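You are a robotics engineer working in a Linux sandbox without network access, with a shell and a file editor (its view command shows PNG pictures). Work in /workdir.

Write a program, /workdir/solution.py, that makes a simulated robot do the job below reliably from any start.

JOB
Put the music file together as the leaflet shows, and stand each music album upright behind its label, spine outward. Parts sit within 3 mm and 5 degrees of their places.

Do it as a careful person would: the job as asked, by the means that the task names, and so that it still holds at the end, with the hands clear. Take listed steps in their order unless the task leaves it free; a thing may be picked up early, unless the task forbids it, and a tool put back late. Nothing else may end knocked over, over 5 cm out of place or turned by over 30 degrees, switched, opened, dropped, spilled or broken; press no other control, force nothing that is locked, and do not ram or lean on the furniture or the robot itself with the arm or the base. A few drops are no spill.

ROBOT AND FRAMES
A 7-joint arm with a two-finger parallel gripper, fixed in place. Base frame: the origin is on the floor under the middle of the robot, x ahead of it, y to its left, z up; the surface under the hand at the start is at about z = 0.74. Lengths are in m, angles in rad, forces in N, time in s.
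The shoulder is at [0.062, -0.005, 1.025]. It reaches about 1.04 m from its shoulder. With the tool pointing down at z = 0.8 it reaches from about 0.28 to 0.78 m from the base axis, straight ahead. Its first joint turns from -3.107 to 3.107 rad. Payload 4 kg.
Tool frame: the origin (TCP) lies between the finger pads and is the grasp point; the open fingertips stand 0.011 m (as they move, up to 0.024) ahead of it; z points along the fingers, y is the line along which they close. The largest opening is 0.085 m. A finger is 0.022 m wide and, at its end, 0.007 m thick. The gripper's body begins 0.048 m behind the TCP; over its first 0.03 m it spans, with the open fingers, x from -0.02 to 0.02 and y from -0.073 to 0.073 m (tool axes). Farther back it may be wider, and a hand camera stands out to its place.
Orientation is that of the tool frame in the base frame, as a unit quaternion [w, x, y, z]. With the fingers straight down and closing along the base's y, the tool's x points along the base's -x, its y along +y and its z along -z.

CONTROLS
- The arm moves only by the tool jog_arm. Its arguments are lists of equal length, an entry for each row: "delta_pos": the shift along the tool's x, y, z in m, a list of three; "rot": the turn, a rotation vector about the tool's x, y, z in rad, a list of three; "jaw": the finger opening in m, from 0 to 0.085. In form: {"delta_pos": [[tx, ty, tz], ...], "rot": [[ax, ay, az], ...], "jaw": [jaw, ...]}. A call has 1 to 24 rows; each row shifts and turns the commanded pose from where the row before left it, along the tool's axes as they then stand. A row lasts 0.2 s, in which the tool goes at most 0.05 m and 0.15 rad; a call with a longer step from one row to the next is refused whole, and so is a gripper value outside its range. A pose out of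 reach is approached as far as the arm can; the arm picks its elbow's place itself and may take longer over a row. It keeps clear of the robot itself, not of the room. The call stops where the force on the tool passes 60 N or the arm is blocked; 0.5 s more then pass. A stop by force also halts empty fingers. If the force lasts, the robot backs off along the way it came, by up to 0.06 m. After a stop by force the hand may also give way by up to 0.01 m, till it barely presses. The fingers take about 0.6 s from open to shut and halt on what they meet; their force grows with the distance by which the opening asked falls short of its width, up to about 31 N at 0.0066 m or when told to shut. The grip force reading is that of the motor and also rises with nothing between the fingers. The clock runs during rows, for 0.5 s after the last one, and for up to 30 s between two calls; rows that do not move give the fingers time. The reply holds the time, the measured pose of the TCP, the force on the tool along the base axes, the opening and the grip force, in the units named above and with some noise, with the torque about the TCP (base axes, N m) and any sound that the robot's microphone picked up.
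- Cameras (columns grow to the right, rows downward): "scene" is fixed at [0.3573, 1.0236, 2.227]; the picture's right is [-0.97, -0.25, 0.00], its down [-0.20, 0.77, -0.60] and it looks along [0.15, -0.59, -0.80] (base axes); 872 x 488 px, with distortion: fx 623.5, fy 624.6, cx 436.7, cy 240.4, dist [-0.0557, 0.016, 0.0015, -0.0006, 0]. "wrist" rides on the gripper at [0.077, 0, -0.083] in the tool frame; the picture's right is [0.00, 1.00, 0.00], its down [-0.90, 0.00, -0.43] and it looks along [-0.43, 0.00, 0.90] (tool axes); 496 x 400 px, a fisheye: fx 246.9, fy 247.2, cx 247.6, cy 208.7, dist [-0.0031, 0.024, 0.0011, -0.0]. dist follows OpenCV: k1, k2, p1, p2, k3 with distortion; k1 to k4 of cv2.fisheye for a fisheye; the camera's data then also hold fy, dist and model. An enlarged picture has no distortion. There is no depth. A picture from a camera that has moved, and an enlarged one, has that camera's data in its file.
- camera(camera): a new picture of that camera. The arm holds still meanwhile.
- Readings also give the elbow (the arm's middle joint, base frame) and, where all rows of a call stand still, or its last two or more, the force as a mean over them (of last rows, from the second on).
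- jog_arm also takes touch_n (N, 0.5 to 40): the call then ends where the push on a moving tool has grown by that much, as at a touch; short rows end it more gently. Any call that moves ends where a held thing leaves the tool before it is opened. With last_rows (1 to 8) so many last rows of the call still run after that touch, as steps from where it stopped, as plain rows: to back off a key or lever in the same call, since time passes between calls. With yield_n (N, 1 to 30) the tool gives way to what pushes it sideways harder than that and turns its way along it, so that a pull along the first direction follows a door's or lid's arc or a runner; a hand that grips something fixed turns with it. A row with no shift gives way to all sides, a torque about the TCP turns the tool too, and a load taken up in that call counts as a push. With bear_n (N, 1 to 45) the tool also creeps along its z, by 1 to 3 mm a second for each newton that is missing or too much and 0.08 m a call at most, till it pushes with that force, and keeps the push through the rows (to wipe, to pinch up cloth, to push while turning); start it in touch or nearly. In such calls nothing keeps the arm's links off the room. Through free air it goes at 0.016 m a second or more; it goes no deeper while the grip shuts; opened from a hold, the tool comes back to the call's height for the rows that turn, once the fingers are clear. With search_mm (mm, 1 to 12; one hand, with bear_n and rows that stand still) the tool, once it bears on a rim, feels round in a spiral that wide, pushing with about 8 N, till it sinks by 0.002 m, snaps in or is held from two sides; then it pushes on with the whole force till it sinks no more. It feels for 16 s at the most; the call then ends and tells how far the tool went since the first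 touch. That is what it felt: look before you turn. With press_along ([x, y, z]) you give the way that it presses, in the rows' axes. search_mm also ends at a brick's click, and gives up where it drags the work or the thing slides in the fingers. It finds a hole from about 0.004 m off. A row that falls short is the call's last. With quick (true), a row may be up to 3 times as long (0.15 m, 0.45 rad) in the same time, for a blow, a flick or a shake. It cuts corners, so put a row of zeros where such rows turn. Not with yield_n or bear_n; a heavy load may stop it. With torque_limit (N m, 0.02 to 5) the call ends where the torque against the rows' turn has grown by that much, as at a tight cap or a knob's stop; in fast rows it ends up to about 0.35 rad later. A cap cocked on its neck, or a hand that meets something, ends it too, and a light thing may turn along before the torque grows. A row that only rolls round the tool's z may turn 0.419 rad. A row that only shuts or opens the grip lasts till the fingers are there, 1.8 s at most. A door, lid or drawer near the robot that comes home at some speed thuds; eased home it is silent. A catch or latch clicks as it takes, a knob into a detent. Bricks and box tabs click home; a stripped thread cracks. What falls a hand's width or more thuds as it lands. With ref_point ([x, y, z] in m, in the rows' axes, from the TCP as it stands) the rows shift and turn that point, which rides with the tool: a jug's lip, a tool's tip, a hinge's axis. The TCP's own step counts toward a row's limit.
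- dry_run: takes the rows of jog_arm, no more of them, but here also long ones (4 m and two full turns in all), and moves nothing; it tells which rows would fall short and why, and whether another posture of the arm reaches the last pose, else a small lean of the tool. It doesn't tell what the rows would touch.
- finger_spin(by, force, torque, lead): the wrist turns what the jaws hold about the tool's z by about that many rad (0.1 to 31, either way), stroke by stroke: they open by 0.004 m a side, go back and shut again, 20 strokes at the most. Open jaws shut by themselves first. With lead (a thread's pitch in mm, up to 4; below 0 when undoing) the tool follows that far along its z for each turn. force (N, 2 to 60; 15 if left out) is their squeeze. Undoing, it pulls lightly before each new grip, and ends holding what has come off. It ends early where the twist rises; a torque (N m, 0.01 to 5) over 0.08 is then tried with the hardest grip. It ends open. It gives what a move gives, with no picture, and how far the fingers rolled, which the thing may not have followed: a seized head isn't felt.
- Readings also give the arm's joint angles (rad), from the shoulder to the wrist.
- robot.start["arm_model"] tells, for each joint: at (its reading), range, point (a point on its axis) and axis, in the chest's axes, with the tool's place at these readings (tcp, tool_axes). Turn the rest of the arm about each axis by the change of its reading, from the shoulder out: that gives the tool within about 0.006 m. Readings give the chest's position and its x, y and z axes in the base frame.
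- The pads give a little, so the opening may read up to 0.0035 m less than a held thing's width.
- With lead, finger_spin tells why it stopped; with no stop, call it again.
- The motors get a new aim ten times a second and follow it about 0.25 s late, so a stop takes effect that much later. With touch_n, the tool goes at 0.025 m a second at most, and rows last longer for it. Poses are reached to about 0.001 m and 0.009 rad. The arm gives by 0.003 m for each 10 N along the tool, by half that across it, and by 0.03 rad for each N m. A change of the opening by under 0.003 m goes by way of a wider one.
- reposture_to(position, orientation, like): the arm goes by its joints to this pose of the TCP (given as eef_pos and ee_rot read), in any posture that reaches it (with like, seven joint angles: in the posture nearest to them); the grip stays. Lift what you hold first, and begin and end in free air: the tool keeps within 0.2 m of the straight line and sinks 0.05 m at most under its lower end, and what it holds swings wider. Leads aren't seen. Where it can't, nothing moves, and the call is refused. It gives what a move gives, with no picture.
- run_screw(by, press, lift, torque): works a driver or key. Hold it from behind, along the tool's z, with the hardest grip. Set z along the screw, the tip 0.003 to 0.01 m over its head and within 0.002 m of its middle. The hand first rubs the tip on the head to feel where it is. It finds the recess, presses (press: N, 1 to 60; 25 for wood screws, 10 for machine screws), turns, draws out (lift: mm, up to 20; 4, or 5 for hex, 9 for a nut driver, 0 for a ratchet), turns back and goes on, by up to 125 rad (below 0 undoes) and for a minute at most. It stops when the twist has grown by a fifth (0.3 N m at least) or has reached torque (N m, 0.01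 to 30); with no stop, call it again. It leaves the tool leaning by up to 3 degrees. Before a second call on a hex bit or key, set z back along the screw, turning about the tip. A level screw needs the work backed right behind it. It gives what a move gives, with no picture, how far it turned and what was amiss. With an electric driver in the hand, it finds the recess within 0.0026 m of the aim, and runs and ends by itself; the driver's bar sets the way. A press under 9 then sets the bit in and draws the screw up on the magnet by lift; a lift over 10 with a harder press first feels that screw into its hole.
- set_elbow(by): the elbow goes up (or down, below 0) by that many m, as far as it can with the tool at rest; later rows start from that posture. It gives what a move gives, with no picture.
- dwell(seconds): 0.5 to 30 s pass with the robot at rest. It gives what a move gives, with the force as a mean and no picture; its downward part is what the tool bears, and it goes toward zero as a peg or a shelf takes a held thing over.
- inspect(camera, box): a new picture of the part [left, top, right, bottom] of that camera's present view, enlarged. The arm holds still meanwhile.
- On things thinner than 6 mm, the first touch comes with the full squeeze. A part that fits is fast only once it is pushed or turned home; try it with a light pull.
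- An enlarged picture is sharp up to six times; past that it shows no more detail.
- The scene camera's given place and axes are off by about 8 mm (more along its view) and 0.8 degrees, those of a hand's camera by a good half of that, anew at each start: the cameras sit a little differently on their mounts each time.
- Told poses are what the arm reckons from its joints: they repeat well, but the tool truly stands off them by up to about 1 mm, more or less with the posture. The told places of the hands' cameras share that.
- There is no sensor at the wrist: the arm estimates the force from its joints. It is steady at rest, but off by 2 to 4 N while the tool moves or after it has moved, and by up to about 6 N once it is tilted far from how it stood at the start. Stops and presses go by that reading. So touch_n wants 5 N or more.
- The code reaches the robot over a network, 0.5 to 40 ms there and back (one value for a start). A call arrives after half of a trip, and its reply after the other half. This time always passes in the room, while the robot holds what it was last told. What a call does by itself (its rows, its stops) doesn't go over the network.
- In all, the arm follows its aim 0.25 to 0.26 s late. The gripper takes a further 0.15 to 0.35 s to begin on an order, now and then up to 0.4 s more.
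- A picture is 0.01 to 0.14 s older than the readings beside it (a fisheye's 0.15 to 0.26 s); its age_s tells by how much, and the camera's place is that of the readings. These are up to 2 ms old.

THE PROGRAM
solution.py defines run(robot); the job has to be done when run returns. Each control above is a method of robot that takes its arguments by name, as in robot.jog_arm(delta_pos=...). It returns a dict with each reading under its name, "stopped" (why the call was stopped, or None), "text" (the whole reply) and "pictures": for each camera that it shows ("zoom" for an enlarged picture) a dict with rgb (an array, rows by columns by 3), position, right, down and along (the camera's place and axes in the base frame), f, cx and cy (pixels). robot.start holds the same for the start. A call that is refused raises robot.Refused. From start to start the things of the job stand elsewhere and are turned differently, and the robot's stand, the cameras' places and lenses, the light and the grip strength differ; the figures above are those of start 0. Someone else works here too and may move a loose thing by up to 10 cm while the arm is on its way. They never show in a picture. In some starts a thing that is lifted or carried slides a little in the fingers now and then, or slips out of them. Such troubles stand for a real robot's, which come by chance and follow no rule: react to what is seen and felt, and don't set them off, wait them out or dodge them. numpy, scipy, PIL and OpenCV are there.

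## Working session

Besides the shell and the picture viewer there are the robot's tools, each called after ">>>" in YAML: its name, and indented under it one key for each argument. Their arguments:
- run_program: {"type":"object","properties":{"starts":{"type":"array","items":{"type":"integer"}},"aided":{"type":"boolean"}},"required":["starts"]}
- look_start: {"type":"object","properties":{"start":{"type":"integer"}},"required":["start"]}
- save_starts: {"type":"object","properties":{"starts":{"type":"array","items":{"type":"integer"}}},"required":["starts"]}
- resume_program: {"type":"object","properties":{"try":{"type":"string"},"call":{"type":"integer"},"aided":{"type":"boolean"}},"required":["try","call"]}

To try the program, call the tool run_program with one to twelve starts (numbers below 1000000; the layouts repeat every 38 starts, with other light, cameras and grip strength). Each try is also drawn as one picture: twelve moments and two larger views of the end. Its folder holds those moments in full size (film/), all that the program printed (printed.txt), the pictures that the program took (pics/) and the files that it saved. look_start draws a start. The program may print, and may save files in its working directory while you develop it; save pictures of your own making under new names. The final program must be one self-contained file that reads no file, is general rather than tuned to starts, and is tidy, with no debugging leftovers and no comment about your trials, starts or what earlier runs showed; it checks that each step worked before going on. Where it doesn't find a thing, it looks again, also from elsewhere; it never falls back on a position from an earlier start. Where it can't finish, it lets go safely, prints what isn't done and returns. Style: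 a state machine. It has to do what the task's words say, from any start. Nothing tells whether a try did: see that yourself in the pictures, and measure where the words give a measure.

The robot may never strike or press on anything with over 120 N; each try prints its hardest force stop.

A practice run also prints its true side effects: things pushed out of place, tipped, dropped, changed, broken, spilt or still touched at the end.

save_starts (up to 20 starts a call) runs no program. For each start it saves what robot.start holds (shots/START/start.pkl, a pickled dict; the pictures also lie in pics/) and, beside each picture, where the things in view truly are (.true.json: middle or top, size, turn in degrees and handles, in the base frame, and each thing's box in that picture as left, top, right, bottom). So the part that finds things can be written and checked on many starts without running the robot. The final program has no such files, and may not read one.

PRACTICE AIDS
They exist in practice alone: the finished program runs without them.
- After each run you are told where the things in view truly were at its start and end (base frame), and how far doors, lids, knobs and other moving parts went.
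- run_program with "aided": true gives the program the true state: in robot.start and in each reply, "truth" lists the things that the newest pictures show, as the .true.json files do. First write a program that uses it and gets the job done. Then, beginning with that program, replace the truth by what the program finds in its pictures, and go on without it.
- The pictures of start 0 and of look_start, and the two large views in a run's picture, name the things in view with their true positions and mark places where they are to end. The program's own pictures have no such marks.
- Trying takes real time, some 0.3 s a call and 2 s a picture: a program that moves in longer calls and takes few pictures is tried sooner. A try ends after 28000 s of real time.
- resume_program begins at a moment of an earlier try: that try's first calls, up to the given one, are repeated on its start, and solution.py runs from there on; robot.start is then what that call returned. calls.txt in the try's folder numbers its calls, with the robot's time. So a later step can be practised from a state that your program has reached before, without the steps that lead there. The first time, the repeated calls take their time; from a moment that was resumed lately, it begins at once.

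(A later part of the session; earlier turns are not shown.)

```bash
cd /workdir/dev; cat s/c_vision.py
```

```text
# ---------------------------------------------------------------- seeing

CAMERA_MOUNT = shift(77, 0, -83) @ pitch(-25.5) @ yaw(90)


def entry(origin, rays, boxes):
    """After how many of its own lengths each ray from the origin enters one of the boxes."""
    rays = np.where(abs(rays) < 1e-9, 1e-9, rays)[:, None]
    first, second = (boxes[:, 0] + 0.2 - origin) / rays, (boxes[:, 1] - 0.2 - origin) / rays
    enter, leave = np.minimum(first, second).max(2), np.maximum(first, second).min(2)
    return np.where((enter < leave) & (leave > 0), enter, np.inf).min(1)


class View:
    """A picture of the hand camera. lens holds the error of its mount and focal length."""

    def __init__(self, picture, opening, lens, balance):
        self.image = cv2.GaussianBlur(np.float32(picture["rgb"] * balance), (0, 0), 0.7)
        axes = np.array([picture["right"], picture["down"], picture["along"]]).T
        self.told = frame(Rotation.from_matrix(axes).as_matrix(),
                          np.multiply(picture["position"], 1000))
        self.tool = self.told @ inv(CAMERA_MOUNT)
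        self.focal = np.array([picture["f"], picture.get("fy", picture["f"])])
        self.centre = np.array([picture["cx"], picture["cy"]])
        self.fisheye = np.r_[1, picture["dist"]] if picture.get("model") == "fisheye" else None
        self.lens = lens
        half = opening / 2
        self.hand = np.array([[(-13, half - 0.5, -25), (13, half + 14, 26)],
                              [(-13, -half - 14, -25), (13, 0.5 - half, 26)],
                              [(-21, half - 0.5, -45), (21, half + 36, -17)],
                              [(-21, -half - 36, -45), (21, 0.5 - half, -17)],
                              [(-22, -76, -160), (22, 76, -46)]])

    def camera(self, lens=None):
        return self.told @ twist(self.lens if lens is None else lens)

    def project(self, points, lens=None):
        lens = self.lens if lens is None else lens
        local = apply(inv(self.camera(lens)), points)
        if self.fisheye is None:
            scale = 1 / np.maximum(local[..., 2], 1e-3)
        else:
            radius = np.hypot(local[..., 0], local[..., 1]) + 1e-9
            angle = np.arctan2(radius, local[..., 2])
            scale = angle * np.polyval(self.fisheye[::-1], angle ** 2) / radius
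        return self.centre + local[..., :2] * scale[..., None] * self.focal * (1 + lens[6] / 100)

    def contains(self, pixels, margin=4):
        size = np.array(self.image.shape[1::-1])
        return ((pixels > margin) & (pixels < size - 1 - margin)).all(-1)

    def rays(self, step=1):
        """The directions in which the pixels of an enlarged picture look, at a depth of one."""
        rows, columns = np.mgrid[:self.image.shape[0]:step, :self.image.shape[1]:step]
        flat = (np.dstack([columns, rows]) - self.centre) / self.focal / (1 + self.lens[6] / 100)
        return np.dstack([flat, np.ones(rows.shape)]) @ self.camera()[:3, :3].T

    def reach(self, rays, solids):
        """After how many of their own lengths rays meet the hand or a (shape, pose) solid."""
        eye, flat = self.camera()[:3, 3], rays.reshape(-1, 3)
        bodies = [(self.hand, self.tool)] + [(shape.boxes, pose) for shape, pose in solids]
        return np.min([entry(apply(inv(pose), eye), flat @ pose[:3, :3], boxes)
                       for boxes, pose in bodies], 0).reshape(rays.shape[:-1])

    def shows(self, points, solids=()):
        """Which points lie in the picture, behind neither the hand nor a solid."""
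        return self.contains(self.project(points)) & (self.reach(points - self.camera()[:3, 3], solids) >= 1)

    def sample(self, pixels):
        rows_columns = [pixels[..., 1], pixels[..., 0]]
        return np.stack([map_coordinates(self.image[..., channel], rows_columns, order=1,
                                         mode="nearest") for channel in range(3)], -1)


def likeness(rgb, colour):
    """From 0 to 1, how much pixels have the named colour."""
    hsv = cv2.cvtColor(np.float32(rgb).reshape(-1, 1, 3), cv2.COLOR_RGB2HSV)
    hue, saturation, value = np.moveaxis(hsv.reshape(np.shape(rgb)), -1, 0)
    middle, spread, palest, deepest = COLOURS[colour]
    off = abs((hue - middle + 180) % 360 - 180) / spread
    return (np.clip(3 - 2 * off, 0, 1) * np.clip((value - 18) / 14, 0, 1)
            * np.clip(1 + np.minimum(saturation - palest, deepest - saturation) / 0.1, 0, 1))


class Scan:
    """Scores a shape at every shift within the plane of a pose, for several turns about its z."""

    def __init__(self, shape, pose, views, span, turns, step, colour=None, solids=()):
        self.pose, self.views, self.step, self.colour = pose, views, step, colour
        self.solids, self.layers = solids, {}
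        self.span = np.ceil(np.divide(span, step)).astype(int)
        outline = np.r_[shape.points, shape.painted, shape.bare]
        rim = np.max([abs(apply(yaw(turn), outline)[:, :2]).max(0) for turn in turns], 0)
        self.rim = (rim / step).astype(int) + 2
        self.scores, self.turns = np.zeros((2, *2 * self.span + 1), np.float32)
        for turn in turns:
            score = self.score(shape, yaw(turn))
            better = score > self.scores
            self.scores[better], self.turns[better] = score[better], turn
        self.layers.clear()

    def places(self, span, height):
        xs, ys = np.mgrid[-span[0]:span[0] + 1, -span[1]:span[1] + 1] * self.step
        return apply(self.pose, np.stack([xs, ys, np.full(xs.shape, height)], -1))

    def layer(self, height):
        """The pictures laid onto a plane: edge strength in eight directions, then the colour."""
        height = round(height / self.step) * self.step
        if height in self.layers:
            return self.layers[height]
        points = self.places(self.span + self.rim, height)
        size, coarse = points.shape[:2], points[::4, ::4]
        edges, paint = np.zeros((8, *size), np.float32), np.ones(size, np.float32)
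        seen = np.zeros(size, np.float32)
        for view in self.views:
            rays = coarse - view.camera()[:3, 3]
            shown = view.shows(coarse.reshape(-1, 3), self.solids).reshape(coarse.shape[:2])
            shown &= norm(rays[..., :2], axis=2) < -1.3 * rays[..., 2]
            if not shown.any():
                continue
            shown = shown.repeat(4, 0).repeat(4, 1)[:size[0], :size[1]]
            flat = cv2.remap(view.image, np.float32(view.project(points)), None, cv2.INTER_LINEAR)
            dx, dy = np.gradient(cv2.GaussianBlur(flat, (0, 0), 0.6), axis=(0, 1))
            xx, xy, yy = (dx * dx).sum(2), (dx * dy).sum(2), (dy * dy).sum(2)
            steep = [np.sqrt(np.maximum(xx * c * c + 2 * xy * c * s + yy * s * s, 0))
                     for c, s in np.float32([(np.cos(a), np.sin(a)) for a in np.arange(8) * np.pi / 8])]
            for k in range(8):
                edges[k] += shown * np.maximum(steep[k] - steep[k - 4], 0) / (steep[k] + 8)
            if self.colour:
                paint = np.where(shown, np.minimum(paint, likeness(flat, self.colour)), paint)
            seen += shown
        lacking = np.maximum(min(2, len(self.views)) - seen, 0)
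        shares = np.r_[edges + 0.15 * lacking, [paint * seen]] / (seen + lacking)
        self.layers[height] = np.uint8(255 * shares + 0.5)
        return self.layers[height]

    def mean(self, points, channels):
        total = np.zeros(2 * self.span + 1, np.float32)
        for point, channel in zip(points, channels):
            x, y = self.rim + np.round(point[:2] / self.step).astype(int)
            total += self.layer(point[2])[channel, x:x + total.shape[0], y:y + total.shape[1]]
        return total / 255 / max(1, len(points))

    def score(self, shape, turn):
        """High only where the edges on all sides show, and the colour fills the shape alone."""
        points, inward = apply(turn, shape.points), apply(turn, shape.inward)
        directions = np.round(np.arctan2(inward[:, 1], inward[:, 0]) * 8 / np.pi).astype(int) % 8
        sides = [np.equal(shape.groups, group) for group in sorted(set(shape.groups))]
        score = np.exp(np.average([np.log(self.mean(points[side], directions[side]) + 0.05)
                                   for side in sides], 0, [side.sum() ** 0.5 for side in sides]))
        if self.colour:
            paint = self.mean(apply(turn, shape.painted), itertools.repeat(8))
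            spill = self.mean(apply(turn, shape.bare), itertools.repeat(8))
            score = score * (0.1 + 0.9 * paint) * (1 - 0.7 * spill)
        return score

    def best(self, taken=(), margin=12):
        """The best (pose, score) that keeps off the footprints of some (shape, pose) solids."""
        places, scores = self.places(self.span, 0), self.scores
        for shape, pose in taken:
            off = abs(apply(inv(pose), places)[..., :2]) - shape.size[:2] / 2
            scores = scores * (off.max(2) > (12 if shape is LABEL else margin))
        index = np.unravel_index(scores.argmax(), scores.shape)
        return frame(self.pose[:3, :3], places[index]) @ yaw(self.turns[index]), float(scores[index])


class Matches:
    """The edges that a view shows within some mm of where a shape's edges are expected."""

    def __init__(self, shape, pose, view, radius, solids=()):
        points = apply(pose, shape.points)
        index = np.flatnonzero(view.shows(points, [(shape, pose), *solids]))
        self.view, self.expected = view, len(index)
        pixels = view.project(points[index])
        along = view.project(apply(pose, (shape.points + 0.1 * shape.along)[index])) - pixels
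        inward = view.project(apply(pose, (shape.points + 0.1 * shape.inward)[index])) - pixels
        along /= norm(along, axis=1, keepdims=True) + 1e-12
        normal = along[:, ::-1] * (-1, 1)
        normal *= np.where((inward * normal).sum(1) < 0, -1, 1)[:, None]
        self.scale = view.focal[0] / norm(points - view.camera()[:3, 3], axis=1).mean()
        extent = max(2.0, radius * self.scale)
        offsets = np.arange(-extent - 1.5, extent + 1.51, 0.5)
        across = pixels[:, None] + normal[:, None] * offsets[:, None]
        profile = np.mean([view.sample(across + k * along[:, None]) for k in (-1.5, 0, 1.5)], 0)
        slope, offsets = (profile[:, 4:] - profile[:, :-4]) / 2, offsets[3:-3]
        slope = slope.mean(2) if shape.pale else norm(slope, axis=2) / np.sqrt(3)
        before, top, after = slope[:, :-2], slope[:, 1:-1], slope[:, 2:]
        peaks = top * (top >= np.maximum(before, after)) * np.exp(-0.5 * (offsets / extent) ** 2)
        peak = peaks.argmax(1)
        before, top, after = (part[np.arange(len(peak)), peak] for part in (before, top, after))
        found = peaks.max(1) > 1.5
        offset = offsets[peak] + (before - after) / np.minimum(before - 2 * top + after, -1e-6) / 4
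        self.index, self.normal = index[found], normal[found]
        self.points = shape.points[self.index]
        self.pixels = (pixels + normal * offset[:, None])[found]
        self.weight = np.minimum(top[found] / 8, 1)

    def misses(self, pose, lens=None):
        """How far the edges found lie from those of the shape at this pose, in mm."""
        pixels = self.view.project(apply(pose, self.points), lens)
        return ((pixels - self.pixels) * self.normal).sum(1) / self.scale

    def tolerance(self):
        return max(0.25, 0.45 / self.scale)


def robust_solve(misses, weights, values, sigmas):
    """Gauss-Newton with Cauchy weights, and a prior that draws the values toward zero."""
    values, free = np.array(values, float), np.flatnonzero(sigmas)
    prior = np.diag(1 / np.square(np.array(sigmas, float)[free]))
    for _ in range(5):
        now = misses(values)
        slopes = np.array([(misses(values + 0.01 * unit) - now) / 0.01
                           for unit in np.eye(len(values))[free]])
        weighted = slopes * weights / (1 + (now / 2) ** 2)
        values[free] -= np.linalg.solve(weighted @ slopes.T + prior,
                                        weighted @ now + prior @ values[free])
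    return values


def fit(shape, pose, views, sigmas, radii=(1.5, 1.0, 0.7), solids=()):
    """Refine a pose. Also gives the share of the edges in view that are where they should be."""
    values = np.zeros(6)
    for radius in radii:
        sets = [Matches(shape, pose @ twist(values), view, radius, solids) for view in views]

        def misses(values):
            return np.concatenate([m.misses(pose @ twist(values)) / m.tolerance() for m in sets])

        values = robust_solve(misses, np.concatenate([m.weight for m in sets]), values, sigmas)
    support = (abs(misses(values)) < 2.5).sum() / max(12, sum(m.expected for m in sets))
    return pose @ twist(values), support


def calibrate(views, poses, lens):
    """Find the camera's error from views of the file and its pose in each. Gives the true pose."""
    sigmas = np.r_[4, 4, 8, 0.7, 0.7, 0.7, 0.3, 9, 9, 9, 0, 0, 2, [0.3] * 3 * len(views)]
    values = np.r_[lens, np.zeros(len(sigmas) - 7)]
    start = shift(*poses[0][:3, 3]) @ yaw(heading(poses[0]))

    def placed(values):
        return [shift(*play) @ start @ twist(values[7:13]) for play in values[13:].reshape(-1, 3)]

    def misses(values):
        return np.concatenate([m.misses(pose, values[:7]) / m.tolerance()
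                               for m, pose in zip(sets, placed(values))])

    for radius in (1.0, 1.0, 0.7):
        sets = [Matches(FILE, pose, view, radius) for view, pose in zip(views, poses)]
        for _ in range(2):
            values = robust_solve(misses, np.concatenate([m.weight for m in sets]) / 4, values, sigmas)
        lens[:], poses = values[:7], placed(values)
    support = (abs(misses(values)) < 2.5).sum() / max(1, sum(m.expected for m in sets))
    return start @ twist(values[7:13]), support


def end_evidence(shape, pose, view, drops, end, back, colour):
    """For each drop below the pose, how clearly the part's edge runs up to this end and stops."""
    def pixels(offset):
        return view.project(apply(pose, np.add(end, offset)) - drops[:, None] * (0, 0, 1))

    def colours(steps, side):
        return view.sample(tip[:, None] + back[:, None] * steps[:, None] + across[:, None] * side)

    def contrast(a, b):
        difference = norm(a - b, axis=-1)
        return difference / (difference + 20)

    def stripe(steps):
        half = shape.size[1] / 2
        sides = [np.max([contrast(colours(steps, side * inner), colours(steps, side * (half + 1.3)))
                         for inner in (0, half - 0.5)], 0) for side in (-1, 1)]
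        return (np.minimum(*sides) * (likeness(colours(steps, 0), colour) if colour else 1)).mean(1)

    tip = pixels((0, 0, 0))
    across, back = pixels((0, 1, 0)) - tip, pixels(back) - tip
    back /= norm(back, axis=1, keepdims=True)
    near, far = np.linspace(0.4, 1.4, 4), np.linspace(1.5, 6, 6)
    stops = [np.maximum(stripe(steps) - stripe(-steps) + 0.15, 0)
             for steps in (part * norm(across, axis=1).mean() for part in (near, far))]
    cut = np.mean([contrast(colours(np.array([2.0]), side), colours(np.array([-2.0]), side))[:, 0]
                   for side in np.array([-0.2, 0, 0.2]) * shape.size[1]], 0)
    return cut * np.sqrt(stops[0] * stops[1]) * view.contains(tip)


def plate_cue(shape, pose, view, drops, colour):
    """For each drop, how clearly a plate's top edge ends where its far corner would be."""
    evidence = end_evidence(shape, pose, view, drops, shape.ends[0], (-1, 0, 0), None)
    return (evidence + maximum_filter1d(evidence, 13)) / 2


def label_cue(shape, pose, view, drops, colour):
    """For each drop, how clearly a label's lit face lies between its shaded top and its foot."""
    blur = 1.3      # the step in brightness shows this much too high
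    points = apply(pose, shape.size * (0.5, 0, 1)) - (drops[:, None] - blur) * (0, 0, 1)
    tip = view.project(points)
    across, down = (view.project(points + way) - tip for way in (pose[:3, 1], (0, 0, -1)))
    down *= (norm(across, axis=1) / norm(down, axis=1))[:, None]
    face, top = (view.sample(tip[:, None] + side * down[:, None] * np.linspace(0.4, 2, 6)[:, None])
                 for side in (1, -1))
    lit, shaded = face.max(2).mean(1), top.max(2).mean(1)
    head = likeness(face, colour).mean(1) * np.maximum(lit - shaded, 0) / (lit + 10)
    foot = end_evidence(shape, pose, view, drops, shape.ends[0], (0, 0, 1), colour)
    return head * (0.3 + maximum_filter1d(foot, 41))


def album_cue(shape, pose, view, drops, colour):
    """For each drop, how well the width at which an album's top face would show fits its edges."""
    length, width, top = shape.size
    x, _, height = apply(inv(pose), view.camera()[:3, 3]) - (0, 0, top)
    xs, ys = np.linspace(18, min(length / 2 - 10, x + 22), 24), np.arange(-13, 13, 0.1)
    points = np.stack(np.broadcast_arrays(xs[:, None], ys, top), -1)
    middles = np.arange(-2.5, 2.6, 0.05)[:, None]
    half = (width - 0.2) / 2 * height / (height + drops)
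    best = np.zeros(len(drops))
    for turn in np.arange(-1, 1.1, 0.25):
        colours = view.sample(view.project(apply(pose @ yaw(turn), points)))
        slope = np.quantile(norm(colours[:, 4:] - colours[:, :-4], axis=2), 0.25, 0)
        left, right = (np.interp(middles + side * half, ys[2:-2], slope / (slope + 100))
                       for side in (-1, 1))
        best = np.maximum(best, np.sqrt(left * right).max(0))
    return best


def find_colour(views, colour, places, allowed):
    """The place of a grid round which the views agree best on a colour, and how well they do."""
    shares = np.sort([likeness(view.sample(view.project(places)), colour) for view in views], 0)
    score = uniform_filter(shares[:2].mean(0) * allowed, (5, 5, 1))
    index = np.unravel_index(score.argmax(), score.shape)
    return places[index], score[index]


def fit_outline(shape, views, colour, near):
    """The pose of a box's middle, any way up, that fits its patch of colour in each view.

    Also gives the typical miss in mm.
    """
    angles = np.radians(np.arange(0, 360, 15))
    ways = np.array([np.cos(angles), np.sin(angles)])
    corners = shape.corners() - shape.corners().mean(0)
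    patches = []
    for view in views:
        mask = np.uint8(likeness(view.image, colour) > 0.3)
        contours, _ = cv2.findContours(mask, cv2.RETR_EXTERNAL, cv2.CHAIN_APPROX_SIMPLE)
        if not contours:
            return shift(*near), np.inf
        extents = (max(contours, key=cv2.contourArea)[:, 0] @ ways).max(0)
        patches.append((view, extents, view.focal[0] / norm(view.camera()[:3, 3] - near)))

    def misses(values):
        points, blur = apply(twist(values), corners), values[6]
        return np.concatenate([((view.project(points) @ ways).max(0) - extents) / scale + blur
                               for view, extents, scale in patches] + [[3 * blur]])

    def solve(values, loss):
        return least_squares(misses, values, loss=loss, f_scale=0.4, max_nfev=25)

    starts = [np.r_[untwist(shift(*near) @ yaw(turn) @ roll(tilt) @ pitch(spin)), 0]
              for turn in range(0, 360, 60) for tilt, spin in ((25, 0), (70, 0), (35, 90))]
    best = min((solve(start, "soft_l1") for start in starts), key=lambda found: found.cost)
    best = solve(best.x, "cauchy")
    return twist(best.x), np.quantile(abs(best.fun), 0.7)


def right_way_up(middle, view):
    """A label's pose from that of its middle: -y toward the view, the lettering running down z."""
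    if apply(inv(middle), view.camera()[:3, 3])[1] > 0:
        middle = middle @ yaw(180)
    xs, zs = np.mgrid[-9:9:0.2, -29:29:0.2]
    face = view.sample(view.project(apply(middle, np.dstack([xs, np.full(xs.shape, -1.5), zs]))))
    ink = norm(face - np.median(face, (0, 1)), axis=2)
    _, _, stats, centres = cv2.connectedComponentsWithStats(np.uint8(ink > np.quantile(ink, 0.95) / 2))
    left, _, width, _, area = stats[1:].T
    heavy_side = area @ (centres[1:, 0] - left - (width - 1) / 2)    # capitals begin with their stems
    head = middle[2, 2] if abs(middle[2, 2]) > 0.85 else heavy_side
    return middle @ pitch(0 if head > 0 else 180) @ shift(z=-LABEL.size[2] / 2)


class Stain:
    """Where an enlarged view shows a colour for which none of the known solids accounts."""

    def __init__(self, view, colour, solids, alike):
        def depth(solids, spread):
            coarse = cv2.erode(np.float32(view.reach(view.rays(4), solids)), np.ones((spread, spread)))
            return cv2.resize(coarse, None, fx=4, fy=4, interpolation=cv2.INTER_NEAREST)[:rows, :columns]

        rows, columns = view.image.shape[:2]
        shown = 2 * likeness(view.image, colour) - 1
        self.view, self.depth = view, depth(solids, 3)
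        self.gain = np.where(np.isfinite(depth(alike, 3)), np.minimum(shown, 0), shown)
        self.gain = cv2.GaussianBlur(self.gain, (0, 0), 1.5)

    def at(self, points):
        """From -1 to 1, how much the view speaks for the colour being at these points."""
        pixels = self.view.project(points)
        inside = self.view.contains(pixels)
        column, row = np.moveaxis(np.where(inside[..., None], pixels + 0.5, 0).astype(int), -1, 0)
        camera = self.view.camera()
        depth = (points - camera[:3, 3]) @ camera[:3, 2]
        return self.gain[row, column] * (inside & (depth < self.depth[row, column] + 8))

    def cover(self, points, areas):
        """The solid angle in which surface points cover the colour, less that in which they miss it."""
        rays = points - self.view.camera()[:3, 3]
        angles = np.maximum(-(rays * areas).sum(-1), 0) / (rays * rays).sum(-1) ** 1.5
        return (angles * self.at(points)).sum(-1)


def evolve(shape, stains, starts, floor, count, rounds):
    """Breed poses of a flat part's middle until one covers the stains. Also gives how much."""
    points, areas = shape.skin(count)
    points -= shape.size * (0, 0, 0.5)

    def axes(turns):
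        return Rotation.from_rotvec(turns, degrees=True).as_matrix() @ starts[0][:3, :3]

    def cost(values):
        turned = np.swapaxes(axes(values[3:].T), 1, 2)
        placed = points @ turned + values[:3].T[:, None]
        sunk = np.maximum(floor - placed[..., 2].min(1), 0)
        return 0.005 * sunk - sum(stain.cover(placed, areas @ turned) for stain in stains)

    first = [np.r_[start[:3, 3], untwist(start @ inv(starts[0]))[3:]] for start in starts]
    best = differential_evolution(cost, [(-2000, 2000)] * 3 + [(-200, 200)] * 3, init=first, maxiter=rounds,
                                  strategy="randtobest1bin", mutation=(0.4, 0.9), recombination=0.9,
                                  tol=0, seed=0, polish=False, updating="deferred", vectorized=True)
    return frame(axes(best.x[3:]), best.x[:3]), -best.fun


def scatter(pose, sigmas, count):
    """The pose, and others strewn round it."""
    return [pose] + [pose @ twist(step) for step in np.random.default_rng(0).normal(0, sigmas, (count, 6))]


def fit_stains(shape, stains, middle, floor, before):
    """Refine the pose of a flat part's middle. Of the ways round that fit, take the nearest to before."""
    def merit(found):
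        return found[1] * (1 - 0.0005 * norm(untwist(inv(before) @ found[0])[3:]))

    ways = [middle @ yaw(turn) @ pitch(spin) for turn in (0, 180) for spin in (0, 90, 180, 270)]
    middle, _ = max((evolve(shape, stains, scatter(way, (12, 12, 12, 8, 8, 8), 30), floor, 500, 40)
                     for way in ways), key=merit)
    return evolve(shape, stains, scatter(middle, (3, 3, 3, 2, 2, 2), 24), floor, 3000, 40)


def head_first(middle, stains):
    """The pose of a flat-lying album's middle, turned so that its title is near its head."""
    def ink(pose):
        side = np.sign(pose[2, 1]) * ALBUM_STANDING.size[1] / 2
        title = apply(pose, [(x, side, z) for x in range(-30, 31, 2) for z in range(56, 80, 2)])
        shown = np.concatenate([stain.at(title) for stain in stains])
        return np.mean(1 - shown[shown != 0]) if shown.any() else 0.3

    return max((middle, middle @ roll(180)), key=ink)


def fit_on_edge(shape, views, colour, around, solids):
    """The pose of a plate that stands on edge and leans, and the share of its edges that show."""
    scans = (Scan(shape, around @ shift(z=dz), views, (90, 170), np.arange(-12, 13, 1.5), 1, colour, solids)
             for dz in range(-12, 36, 4))
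    pose, _ = max((scan.best() for scan in scans), key=lambda found: found[1])
    pose, _ = fit(shape, pose, views, (3, 3, 3, 0, 3, 2), (2, 1.5, 1), solids)
    framed, top = framed_shape(*shape.size), shift(z=shape.size[2])
    guesses = [pose @ shift(x) @ top @ roll(lean) @ inv(top)
               for x in range(-20, 21, 4) for lean in range(-28, 29, 4)]
    return max((fit(framed, guess, views, (3, 3, 3, 2, 2, 1), (2, 1.2), solids) for guess in guesses),
               key=lambda found: found[1])


def read_order(view, beyond):
    """The albums' colours from left to right in the leaflet's largest drawing, or None."""
    rows, columns = np.indices(view.image.shape[:2])
    camera, rays = inv(beyond) @ view.camera(), view.rays() @ beyond[:3, :3]
    ahead = camera[0, 3] + rays[..., 0] * camera[2, 3] / np.maximum(-rays[..., 2], 1e-3) > 0
    masks = {colour: np.float32((likeness(view.image, colour) > 0.5) & ahead) for colour in ALBUM_COLOURS}
    window = int(view.focal[0] * 0.15)
    paper = np.float32(view.image.min(2) > 0.7 * view.image.max(2))
    amount = np.min([cv2.blur(mask, (window, window)) for mask in masks.values()], 0)
    amount *= cv2.blur(paper, (2 * window, 2 * window)) > 0.5
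    if amount.max() < 0.01:
        return None
    row, column = np.unravel_index(cv2.blur(amount, (window // 2, window // 2)).argmax(), rows.shape)
    near = np.hypot(rows - row, columns - column) < 0.75 * window
    middles = {}
    for colour, mask in masks.items():
        count, _, stats, centres = cv2.connectedComponentsWithStats(np.uint8(mask * near))
        if count < 2:
            return None
        middles[colour] = centres[1 + stats[1:, cv2.CC_STAT_AREA].argmax(), 0]
    gaps = np.diff(sorted(middles.values()))
    return sorted(middles, key=middles.get) if gaps.min() > 0.4 * np.median(gaps) else None


class Eye:
    """Takes the hand camera's pictures."""

    def __init__(self, robot, arm):
        self.robot, self.arm = robot, arm
        self.lens, self.balance = np.zeros(7), np.ones(3)
        self.first = self.view(robot.start["pictures"]["wrist"])

    def view(self, picture):
        return View(picture, self.arm.opening, self.lens, self.balance)

    def wide(self):
        return self.view(self.robot.camera(camera="wrist")["pictures"]["wrist"])

    def close(self, points):
        """An enlarged picture of the part of the view that holds these points."""
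        pixels = self.first.project(apply(self.first.tool @ inv(self.arm.aim), points))
        size = np.array(self.first.image.shape[1::-1])
        low, high = np.clip(pixels.min(0) - 12, 0, size), np.clip(pixels.max(0) + 12, 0, size)
        half = np.clip((high - low).max(), 100, 300) / 2
        middle = np.clip((low + high) / 2, half, size - half)
        box = [int(value) for value in np.r_[middle - half, middle + half]]
        return self.view(self.robot.inspect(camera="wrist", box=box)["pictures"]["zoom"])
```

```bash
cd /workdir/dev; cat s/d_arm.py
```

```text
# ---------------------------------------------------------------- moving

class Trouble(Exception):
    """A step did not work out."""


class Blocked(Trouble):
    """The hand or the held part met something."""


class Short(Blocked):
    """The arm does not get to a pose along a straight line."""


class Dropped(Trouble):
    """The held part has left the fingers."""


class Slid(Trouble):
    """The held part no longer hangs in the fingers as it has to."""


class Stuck(Trouble):
    """The part does not go into its place, and may have turned in the fingers."""


class Unseen(Trouble):
    """A thing does not show where it was looked for."""


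def fingertip(opening):
    """How far the fingertips stand ahead of the tool's origin."""
    return 24 - 13 * ((opening - 10) / 75) ** 2


def hand_points(opening):
    """Points that fill the fingers, the gripper, the wrist and the camera, in the tool's frame."""
    half, tip = opening / 2, fingertip(opening)
    boxes = [((-11, half, tip - 20), (11, half + 9, tip)), ((-12, half, -20), (12, half + 16, tip - 20)),
             ((-21, half, -48), (21, half + 36, -17)), ((-23, 0, -110), (23, 74, -46)),
             ((-46, 0, -330), (46, 46, -85)), ((40, 0, -115), (102, 26, -66))]
    grids = [np.meshgrid(*(np.linspace(a, b, 2 + int((b - a) / 7)) for a, b in zip(*box))) for box in boxes]
    points = np.concatenate([np.reshape(grid, (3, -1)).T for grid in grids])
    return np.r_[points, points * (1, -1, 1)]


def edge_grips(label):
    """Poses of the tool with its fingertips round two edges of a label, each with the width there."""
    ways = [(0, z) for z in (44, 38, 31, 24, 17, 11)] + [(2, 31)]
    leans = (0, 12, -12, 24, -24, 45, -45, 35, -35)
    for depth, (axis, z), lean in itertools.product((6, 3.5, 1), ways, leans):
        if abs(label[2, axis]) < 0.4:
            y = label[:3, axis] * (1 if label[1, axis] < 0 else -1)
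            x = np.cross(y, (0, 0, -1)) / norm(y[:2])
            tip = frame(np.c_[x, y, np.cross(x, y)], apply(label, (0, 0, z))) @ pitch(lean)
            width = LABEL.size[axis]
            for turn in (0, 180):
                yield tip @ shift(z=depth - fingertip(width)) @ yaw(turn), width


def face_grips(shape):
    """Ways to pinch a flat part at its rim, the surest first.

    Each is the tool's pose in the part's frame before the fingers shut, its pose once they have
    drawn the part straight, and the opening to come with.
    """
    points, grips = shape.skin(6000)[0], []
    body = hand_points(0)
    body = body[(abs(body[:, 1]) < 1) & (body[:, 2] < -40)]
    for lean in range(-90, 91, 15):
        across, _, along = apply(inv(pointing(lean)), points).T
        for x, depth in itertools.product(np.arange(across.min() + 9, across.max() - 9, 10), (28, 18, 11)):
            line = along[abs(across - x) < 3]
            pad = pointing(lean) @ shift(x, 0, line.min() + depth / 2)
            lever = abs(pad[0, 3]) + abs(x - across.mean())
            for turn in (0, 180):
                back = shift(z=depth / 2 - fingertip(20)) @ yaw(turn)
                if np.ptp(line) < depth + 5 or shape.covers(apply(pad @ back, body), 8).any():
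                    continue
                for askew in (0, 12, -12, 24, -24, 36, -36, 48, -48):
                    opening = round(shape.size[1] + 12 + depth * np.tan(np.radians(abs(askew))))
                    risk = 2 * abs(askew) - 1.5 * depth + lever / 5 + abs(lean - 20) / 5 + turn / 12
                    grips.append((risk, pad @ roll(askew) @ back, pad @ back, opening))
    return [grip[1:] for grip in sorted(grips, key=lambda grip: grip[0])]


class Relief:
    """How high some (shape, pose) solids stand over the mat, on a grid of 1 mm round a pose."""

    SIZE = 1400

    def __init__(self, middle, solids):
        self.grid = shift(self.SIZE / 2, self.SIZE / 2) @ inv(middle)
        heights = np.zeros((self.SIZE, self.SIZE), np.float32)
        tops = [apply(self.grid @ pose, [(x0, y0, z), (x1, y0, z), (x1, y1, z), (x0, y1, z)])
                for shape, pose in solids for (x0, y0, _), (x1, y1, z) in shape.boxes]
        for top in sorted(tops, key=lambda top: top[0, 2]):
            cv2.fillConvexPoly(heights, np.int32(top[:, 1::-1].round()), top[0, 2])
        self.heights = cv2.dilate(heights, np.ones((5, 5)))

    def clearance(self, pose, points):
        points = apply(self.grid @ pose, points)
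        x, y = np.clip(points[:, :2].round().astype(int), 0, self.SIZE - 1).T
        return (points[:, 2] - self.heights[x, y]).min()


class Arm:
    """Moves the tool through poses and keeps the latest readings."""

    FARTHEST, NEAREST = 722.0, 270.0

    def __init__(self, robot):
        self.robot = robot
        model = robot.start["arm_model"]
        chest = frame(np.transpose(robot.start["chest axes"]),
                      np.multiply(robot.start["chest position"], 1000))
        self.zero, self.limits = np.array(model["at"]), np.array(model["range"])
        self.pivots = apply(chest, np.multiply(model["point"], 1000))
        self.axes = np.array(model["axis"]) @ chest[:3, :3].T
        self.axes /= norm(self.axes, axis=1, keepdims=True)
        self.home = chest @ frame(Rotation.from_matrix(np.transpose(model["tool_axes"])).as_matrix(),
                                  np.multiply(model["tcp"], 1000))
        self.shoulder, self.wrist = self.pivots[1], apply(inv(self.home), self.pivots[5])
        self.upper_arm, self.forearm = norm(np.diff(self.pivots[1::2], axis=0), axis=1)
        self.jaw, self.holding = 85.0, False
        self.read(robot.start)
        self.aim = self.pose

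    def read(self, reply):
        w, x, y, z = reply["ee_rot"]
        self.pose = frame(Rotation.from_quat([x, y, z, w]).as_matrix(),
                          np.multiply(reply["eef_pos"], 1000))
        self.force = np.array(reply.get("mean force", reply["contact_force"]))
        self.opening = reply["gripper_width"] * 1000
        self.joints = np.array(reply["joint angles"])
        return reply

    def level(self):
        """Whether the fingers point ahead rather than down."""
        return leaning(self.aim) > 60

    def stretch(self, pose):
        return norm(apply(pose, self.wrist) - self.shoulder)

    def bend(self, pose):
        """The angle between the forearm and the fingers, with the elbow on top."""
        x, y, z = apply(pose, self.wrist) - self.shoulder
        reach = self.stretch(pose)
        cosine = (self.forearm ** 2 + reach ** 2 - self.upper_arm ** 2) / (2 * self.forearm * reach)
        slope = np.arcsin(z / reach) - np.arccos(np.clip(cosine, -1, 1))
        forearm = np.r_[np.cos(slope) * np.array([x, y]) / np.hypot(x, y), np.sin(slope)]
        return np.degrees(np.arccos(np.clip(forearm @ pose[:3, 2], -1, 1)))

    def reachable(self, pose):
        """The pose, drawn back where it is too far, and moved off where the arm would meet itself."""
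        for _ in range(200):
            wrist = apply(pose, self.wrist) - self.shoulder
            if norm(wrist) > self.FARTHEST:
                pose = shift(x=-2) @ pose
            elif norm(wrist - (0, 0, 420)) < 270:
                pose = shift(x=2) @ pose
            elif self.bend(pose) > 110 and wrist[0] > 200:
                pose = shift(x=-2) @ pose
            elif norm(wrist) < self.NEAREST:
                pose = shift(z=2) @ pose
            else:
                break
        return pose

    def at_ease(self, pose, most_lean):
        """Whether the arm works well at a pose: in reach, the fingers neither too flat nor turned back."""
        return (self.NEAREST < self.stretch(pose) < self.FARTHEST - 15
                and leaning(pose) < most_lean and pose[0, 2] > -0.3)

    def attains(self, pose):
        """Whether the joints' ranges allow a pose."""
        return norm(untwist(inv(pose) @ self.forward(self.posture(pose)))) < 2

    def forward(self, joints):
        """The tool's pose at these joint angles."""
        motion = np.eye(4)
        for pivot, axis, angle in zip(self.pivots, self.axes, joints - self.zero):
            motion = motion @ twist(np.r_[pivot, np.degrees(axis * angle)]) @ shift(*-pivot)
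        return motion @ self.home

    def posture(self, goal):
        """Joint angles for a pose, with the elbow on top and the forearm hardly rolled."""
        def misses(joints):
            error = untwist(inv(goal) @ self.forward(joints))
            return np.r_[error[:3] / 5, error[3:], joints[2]]

        x, y, _ = apply(goal, self.wrist) - self.shoulder
        bearing, lean = np.arctan2(y, x), np.radians(leaning(goal))
        righting = Rotation.align_vectors([(0, 0, -1)], [goal[:3, 2]])[0].as_matrix()
        side = yaw(-np.degrees(bearing))[:3, :3] @ righting @ goal[:3, :3]
        spin = np.arctan2(side[0, 1], -side[1, 1])
        low, high = self.limits.T + ((0.02,), (-0.02,))
        start = np.clip([bearing, 0.3, 0, 1.5, 0, 1.4 - 1.5 * lean, spin], low, high)
        return least_squares(misses, start, bounds=(low, high), max_nfev=30).x

    def swing(self, goal):
        """Go through free air by the joints, ending in a well-defined posture."""
        x, y, z, w = Rotation.from_matrix(goal[:3, :3]).as_quat()
        try:
            reply = self.robot.reposture_to(position=(goal[:3, 3] / 1000).tolist(),
                                            orientation=[w, x, y, z],
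                                            like=self.posture(goal).tolist())
        except self.robot.Refused:
            self.move(goal)
        else:
            self.settle(self.read(reply), goal)

    def move(self, *goals, step=45.0, turn=8.0, rest=2, touch=None):
        """Go along straight lines, by at most step and turn in each row, then rest some rows."""
        poses = [self.aim]
        for goal in goals:
            start = poses[-1]
            line, arc = goal[:3, 3] - start[:3, 3], untwist(inv(start) @ goal) * (0, 0, 0, 1, 1, 1)
            count = int(max(1, np.ceil(norm(line) / step - 1e-6), np.ceil(norm(arc) / turn - 1e-6)))
            poses += [shift(*line * k / count) @ start @ twist(arc * k / count)
                      for k in range(1, count + 1)]
        poses += poses[-1:] * rest
        for first in range(0, len(poses) - 1, 24):
            batch = poses[first:first + 25]
            rows = np.array([untwist(inv(a) @ b) for a, b in zip(batch, batch[1:])])
            reply = self.robot.jog_arm(delta_pos=(rows[:, :3] / 1000).tolist(),
                                       rot=np.radians(rows[:, 3:]).tolist(),
                                       jaw=[self.jaw / 1000] * len(rows),
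                                       **({"touch_n": touch} if touch else {}))
            self.settle(self.read(reply), batch[-1])

    def settle(self, reply, goal):
        arrived = not reply["stopped"] and distance(self.pose, goal) < 8
        self.aim = goal if arrived else self.pose
        if self.holding and (self.opening < 1.2 or "left the tool" in (reply["stopped"] or "")):
            self.holding = False
            raise Dropped("the part left the fingers")
        if not arrived:
            raise Blocked(reply["stopped"]) if reply["stopped"] else Short("the arm fell short")

    def grip(self, opening):
        self.jaw, self.holding = min(opening, 85.0), False
        self.move(self.aim, rest=0)

    def rise(self, height, **options):
        """Go straight up to a height of the tool, drawing back as the arm's reach demands."""
        way = height - self.aim[2, 3]
        if way > 0.5:
            shares = np.linspace(0, 1, 2 + int(way / 45))[1:]
            poses = [self.reachable(shift(z=way * share) @ self.aim) for share in shares]
            try:
                self.move(*poses, **options)
            except Short:
                self.swing(poses[-1])
```

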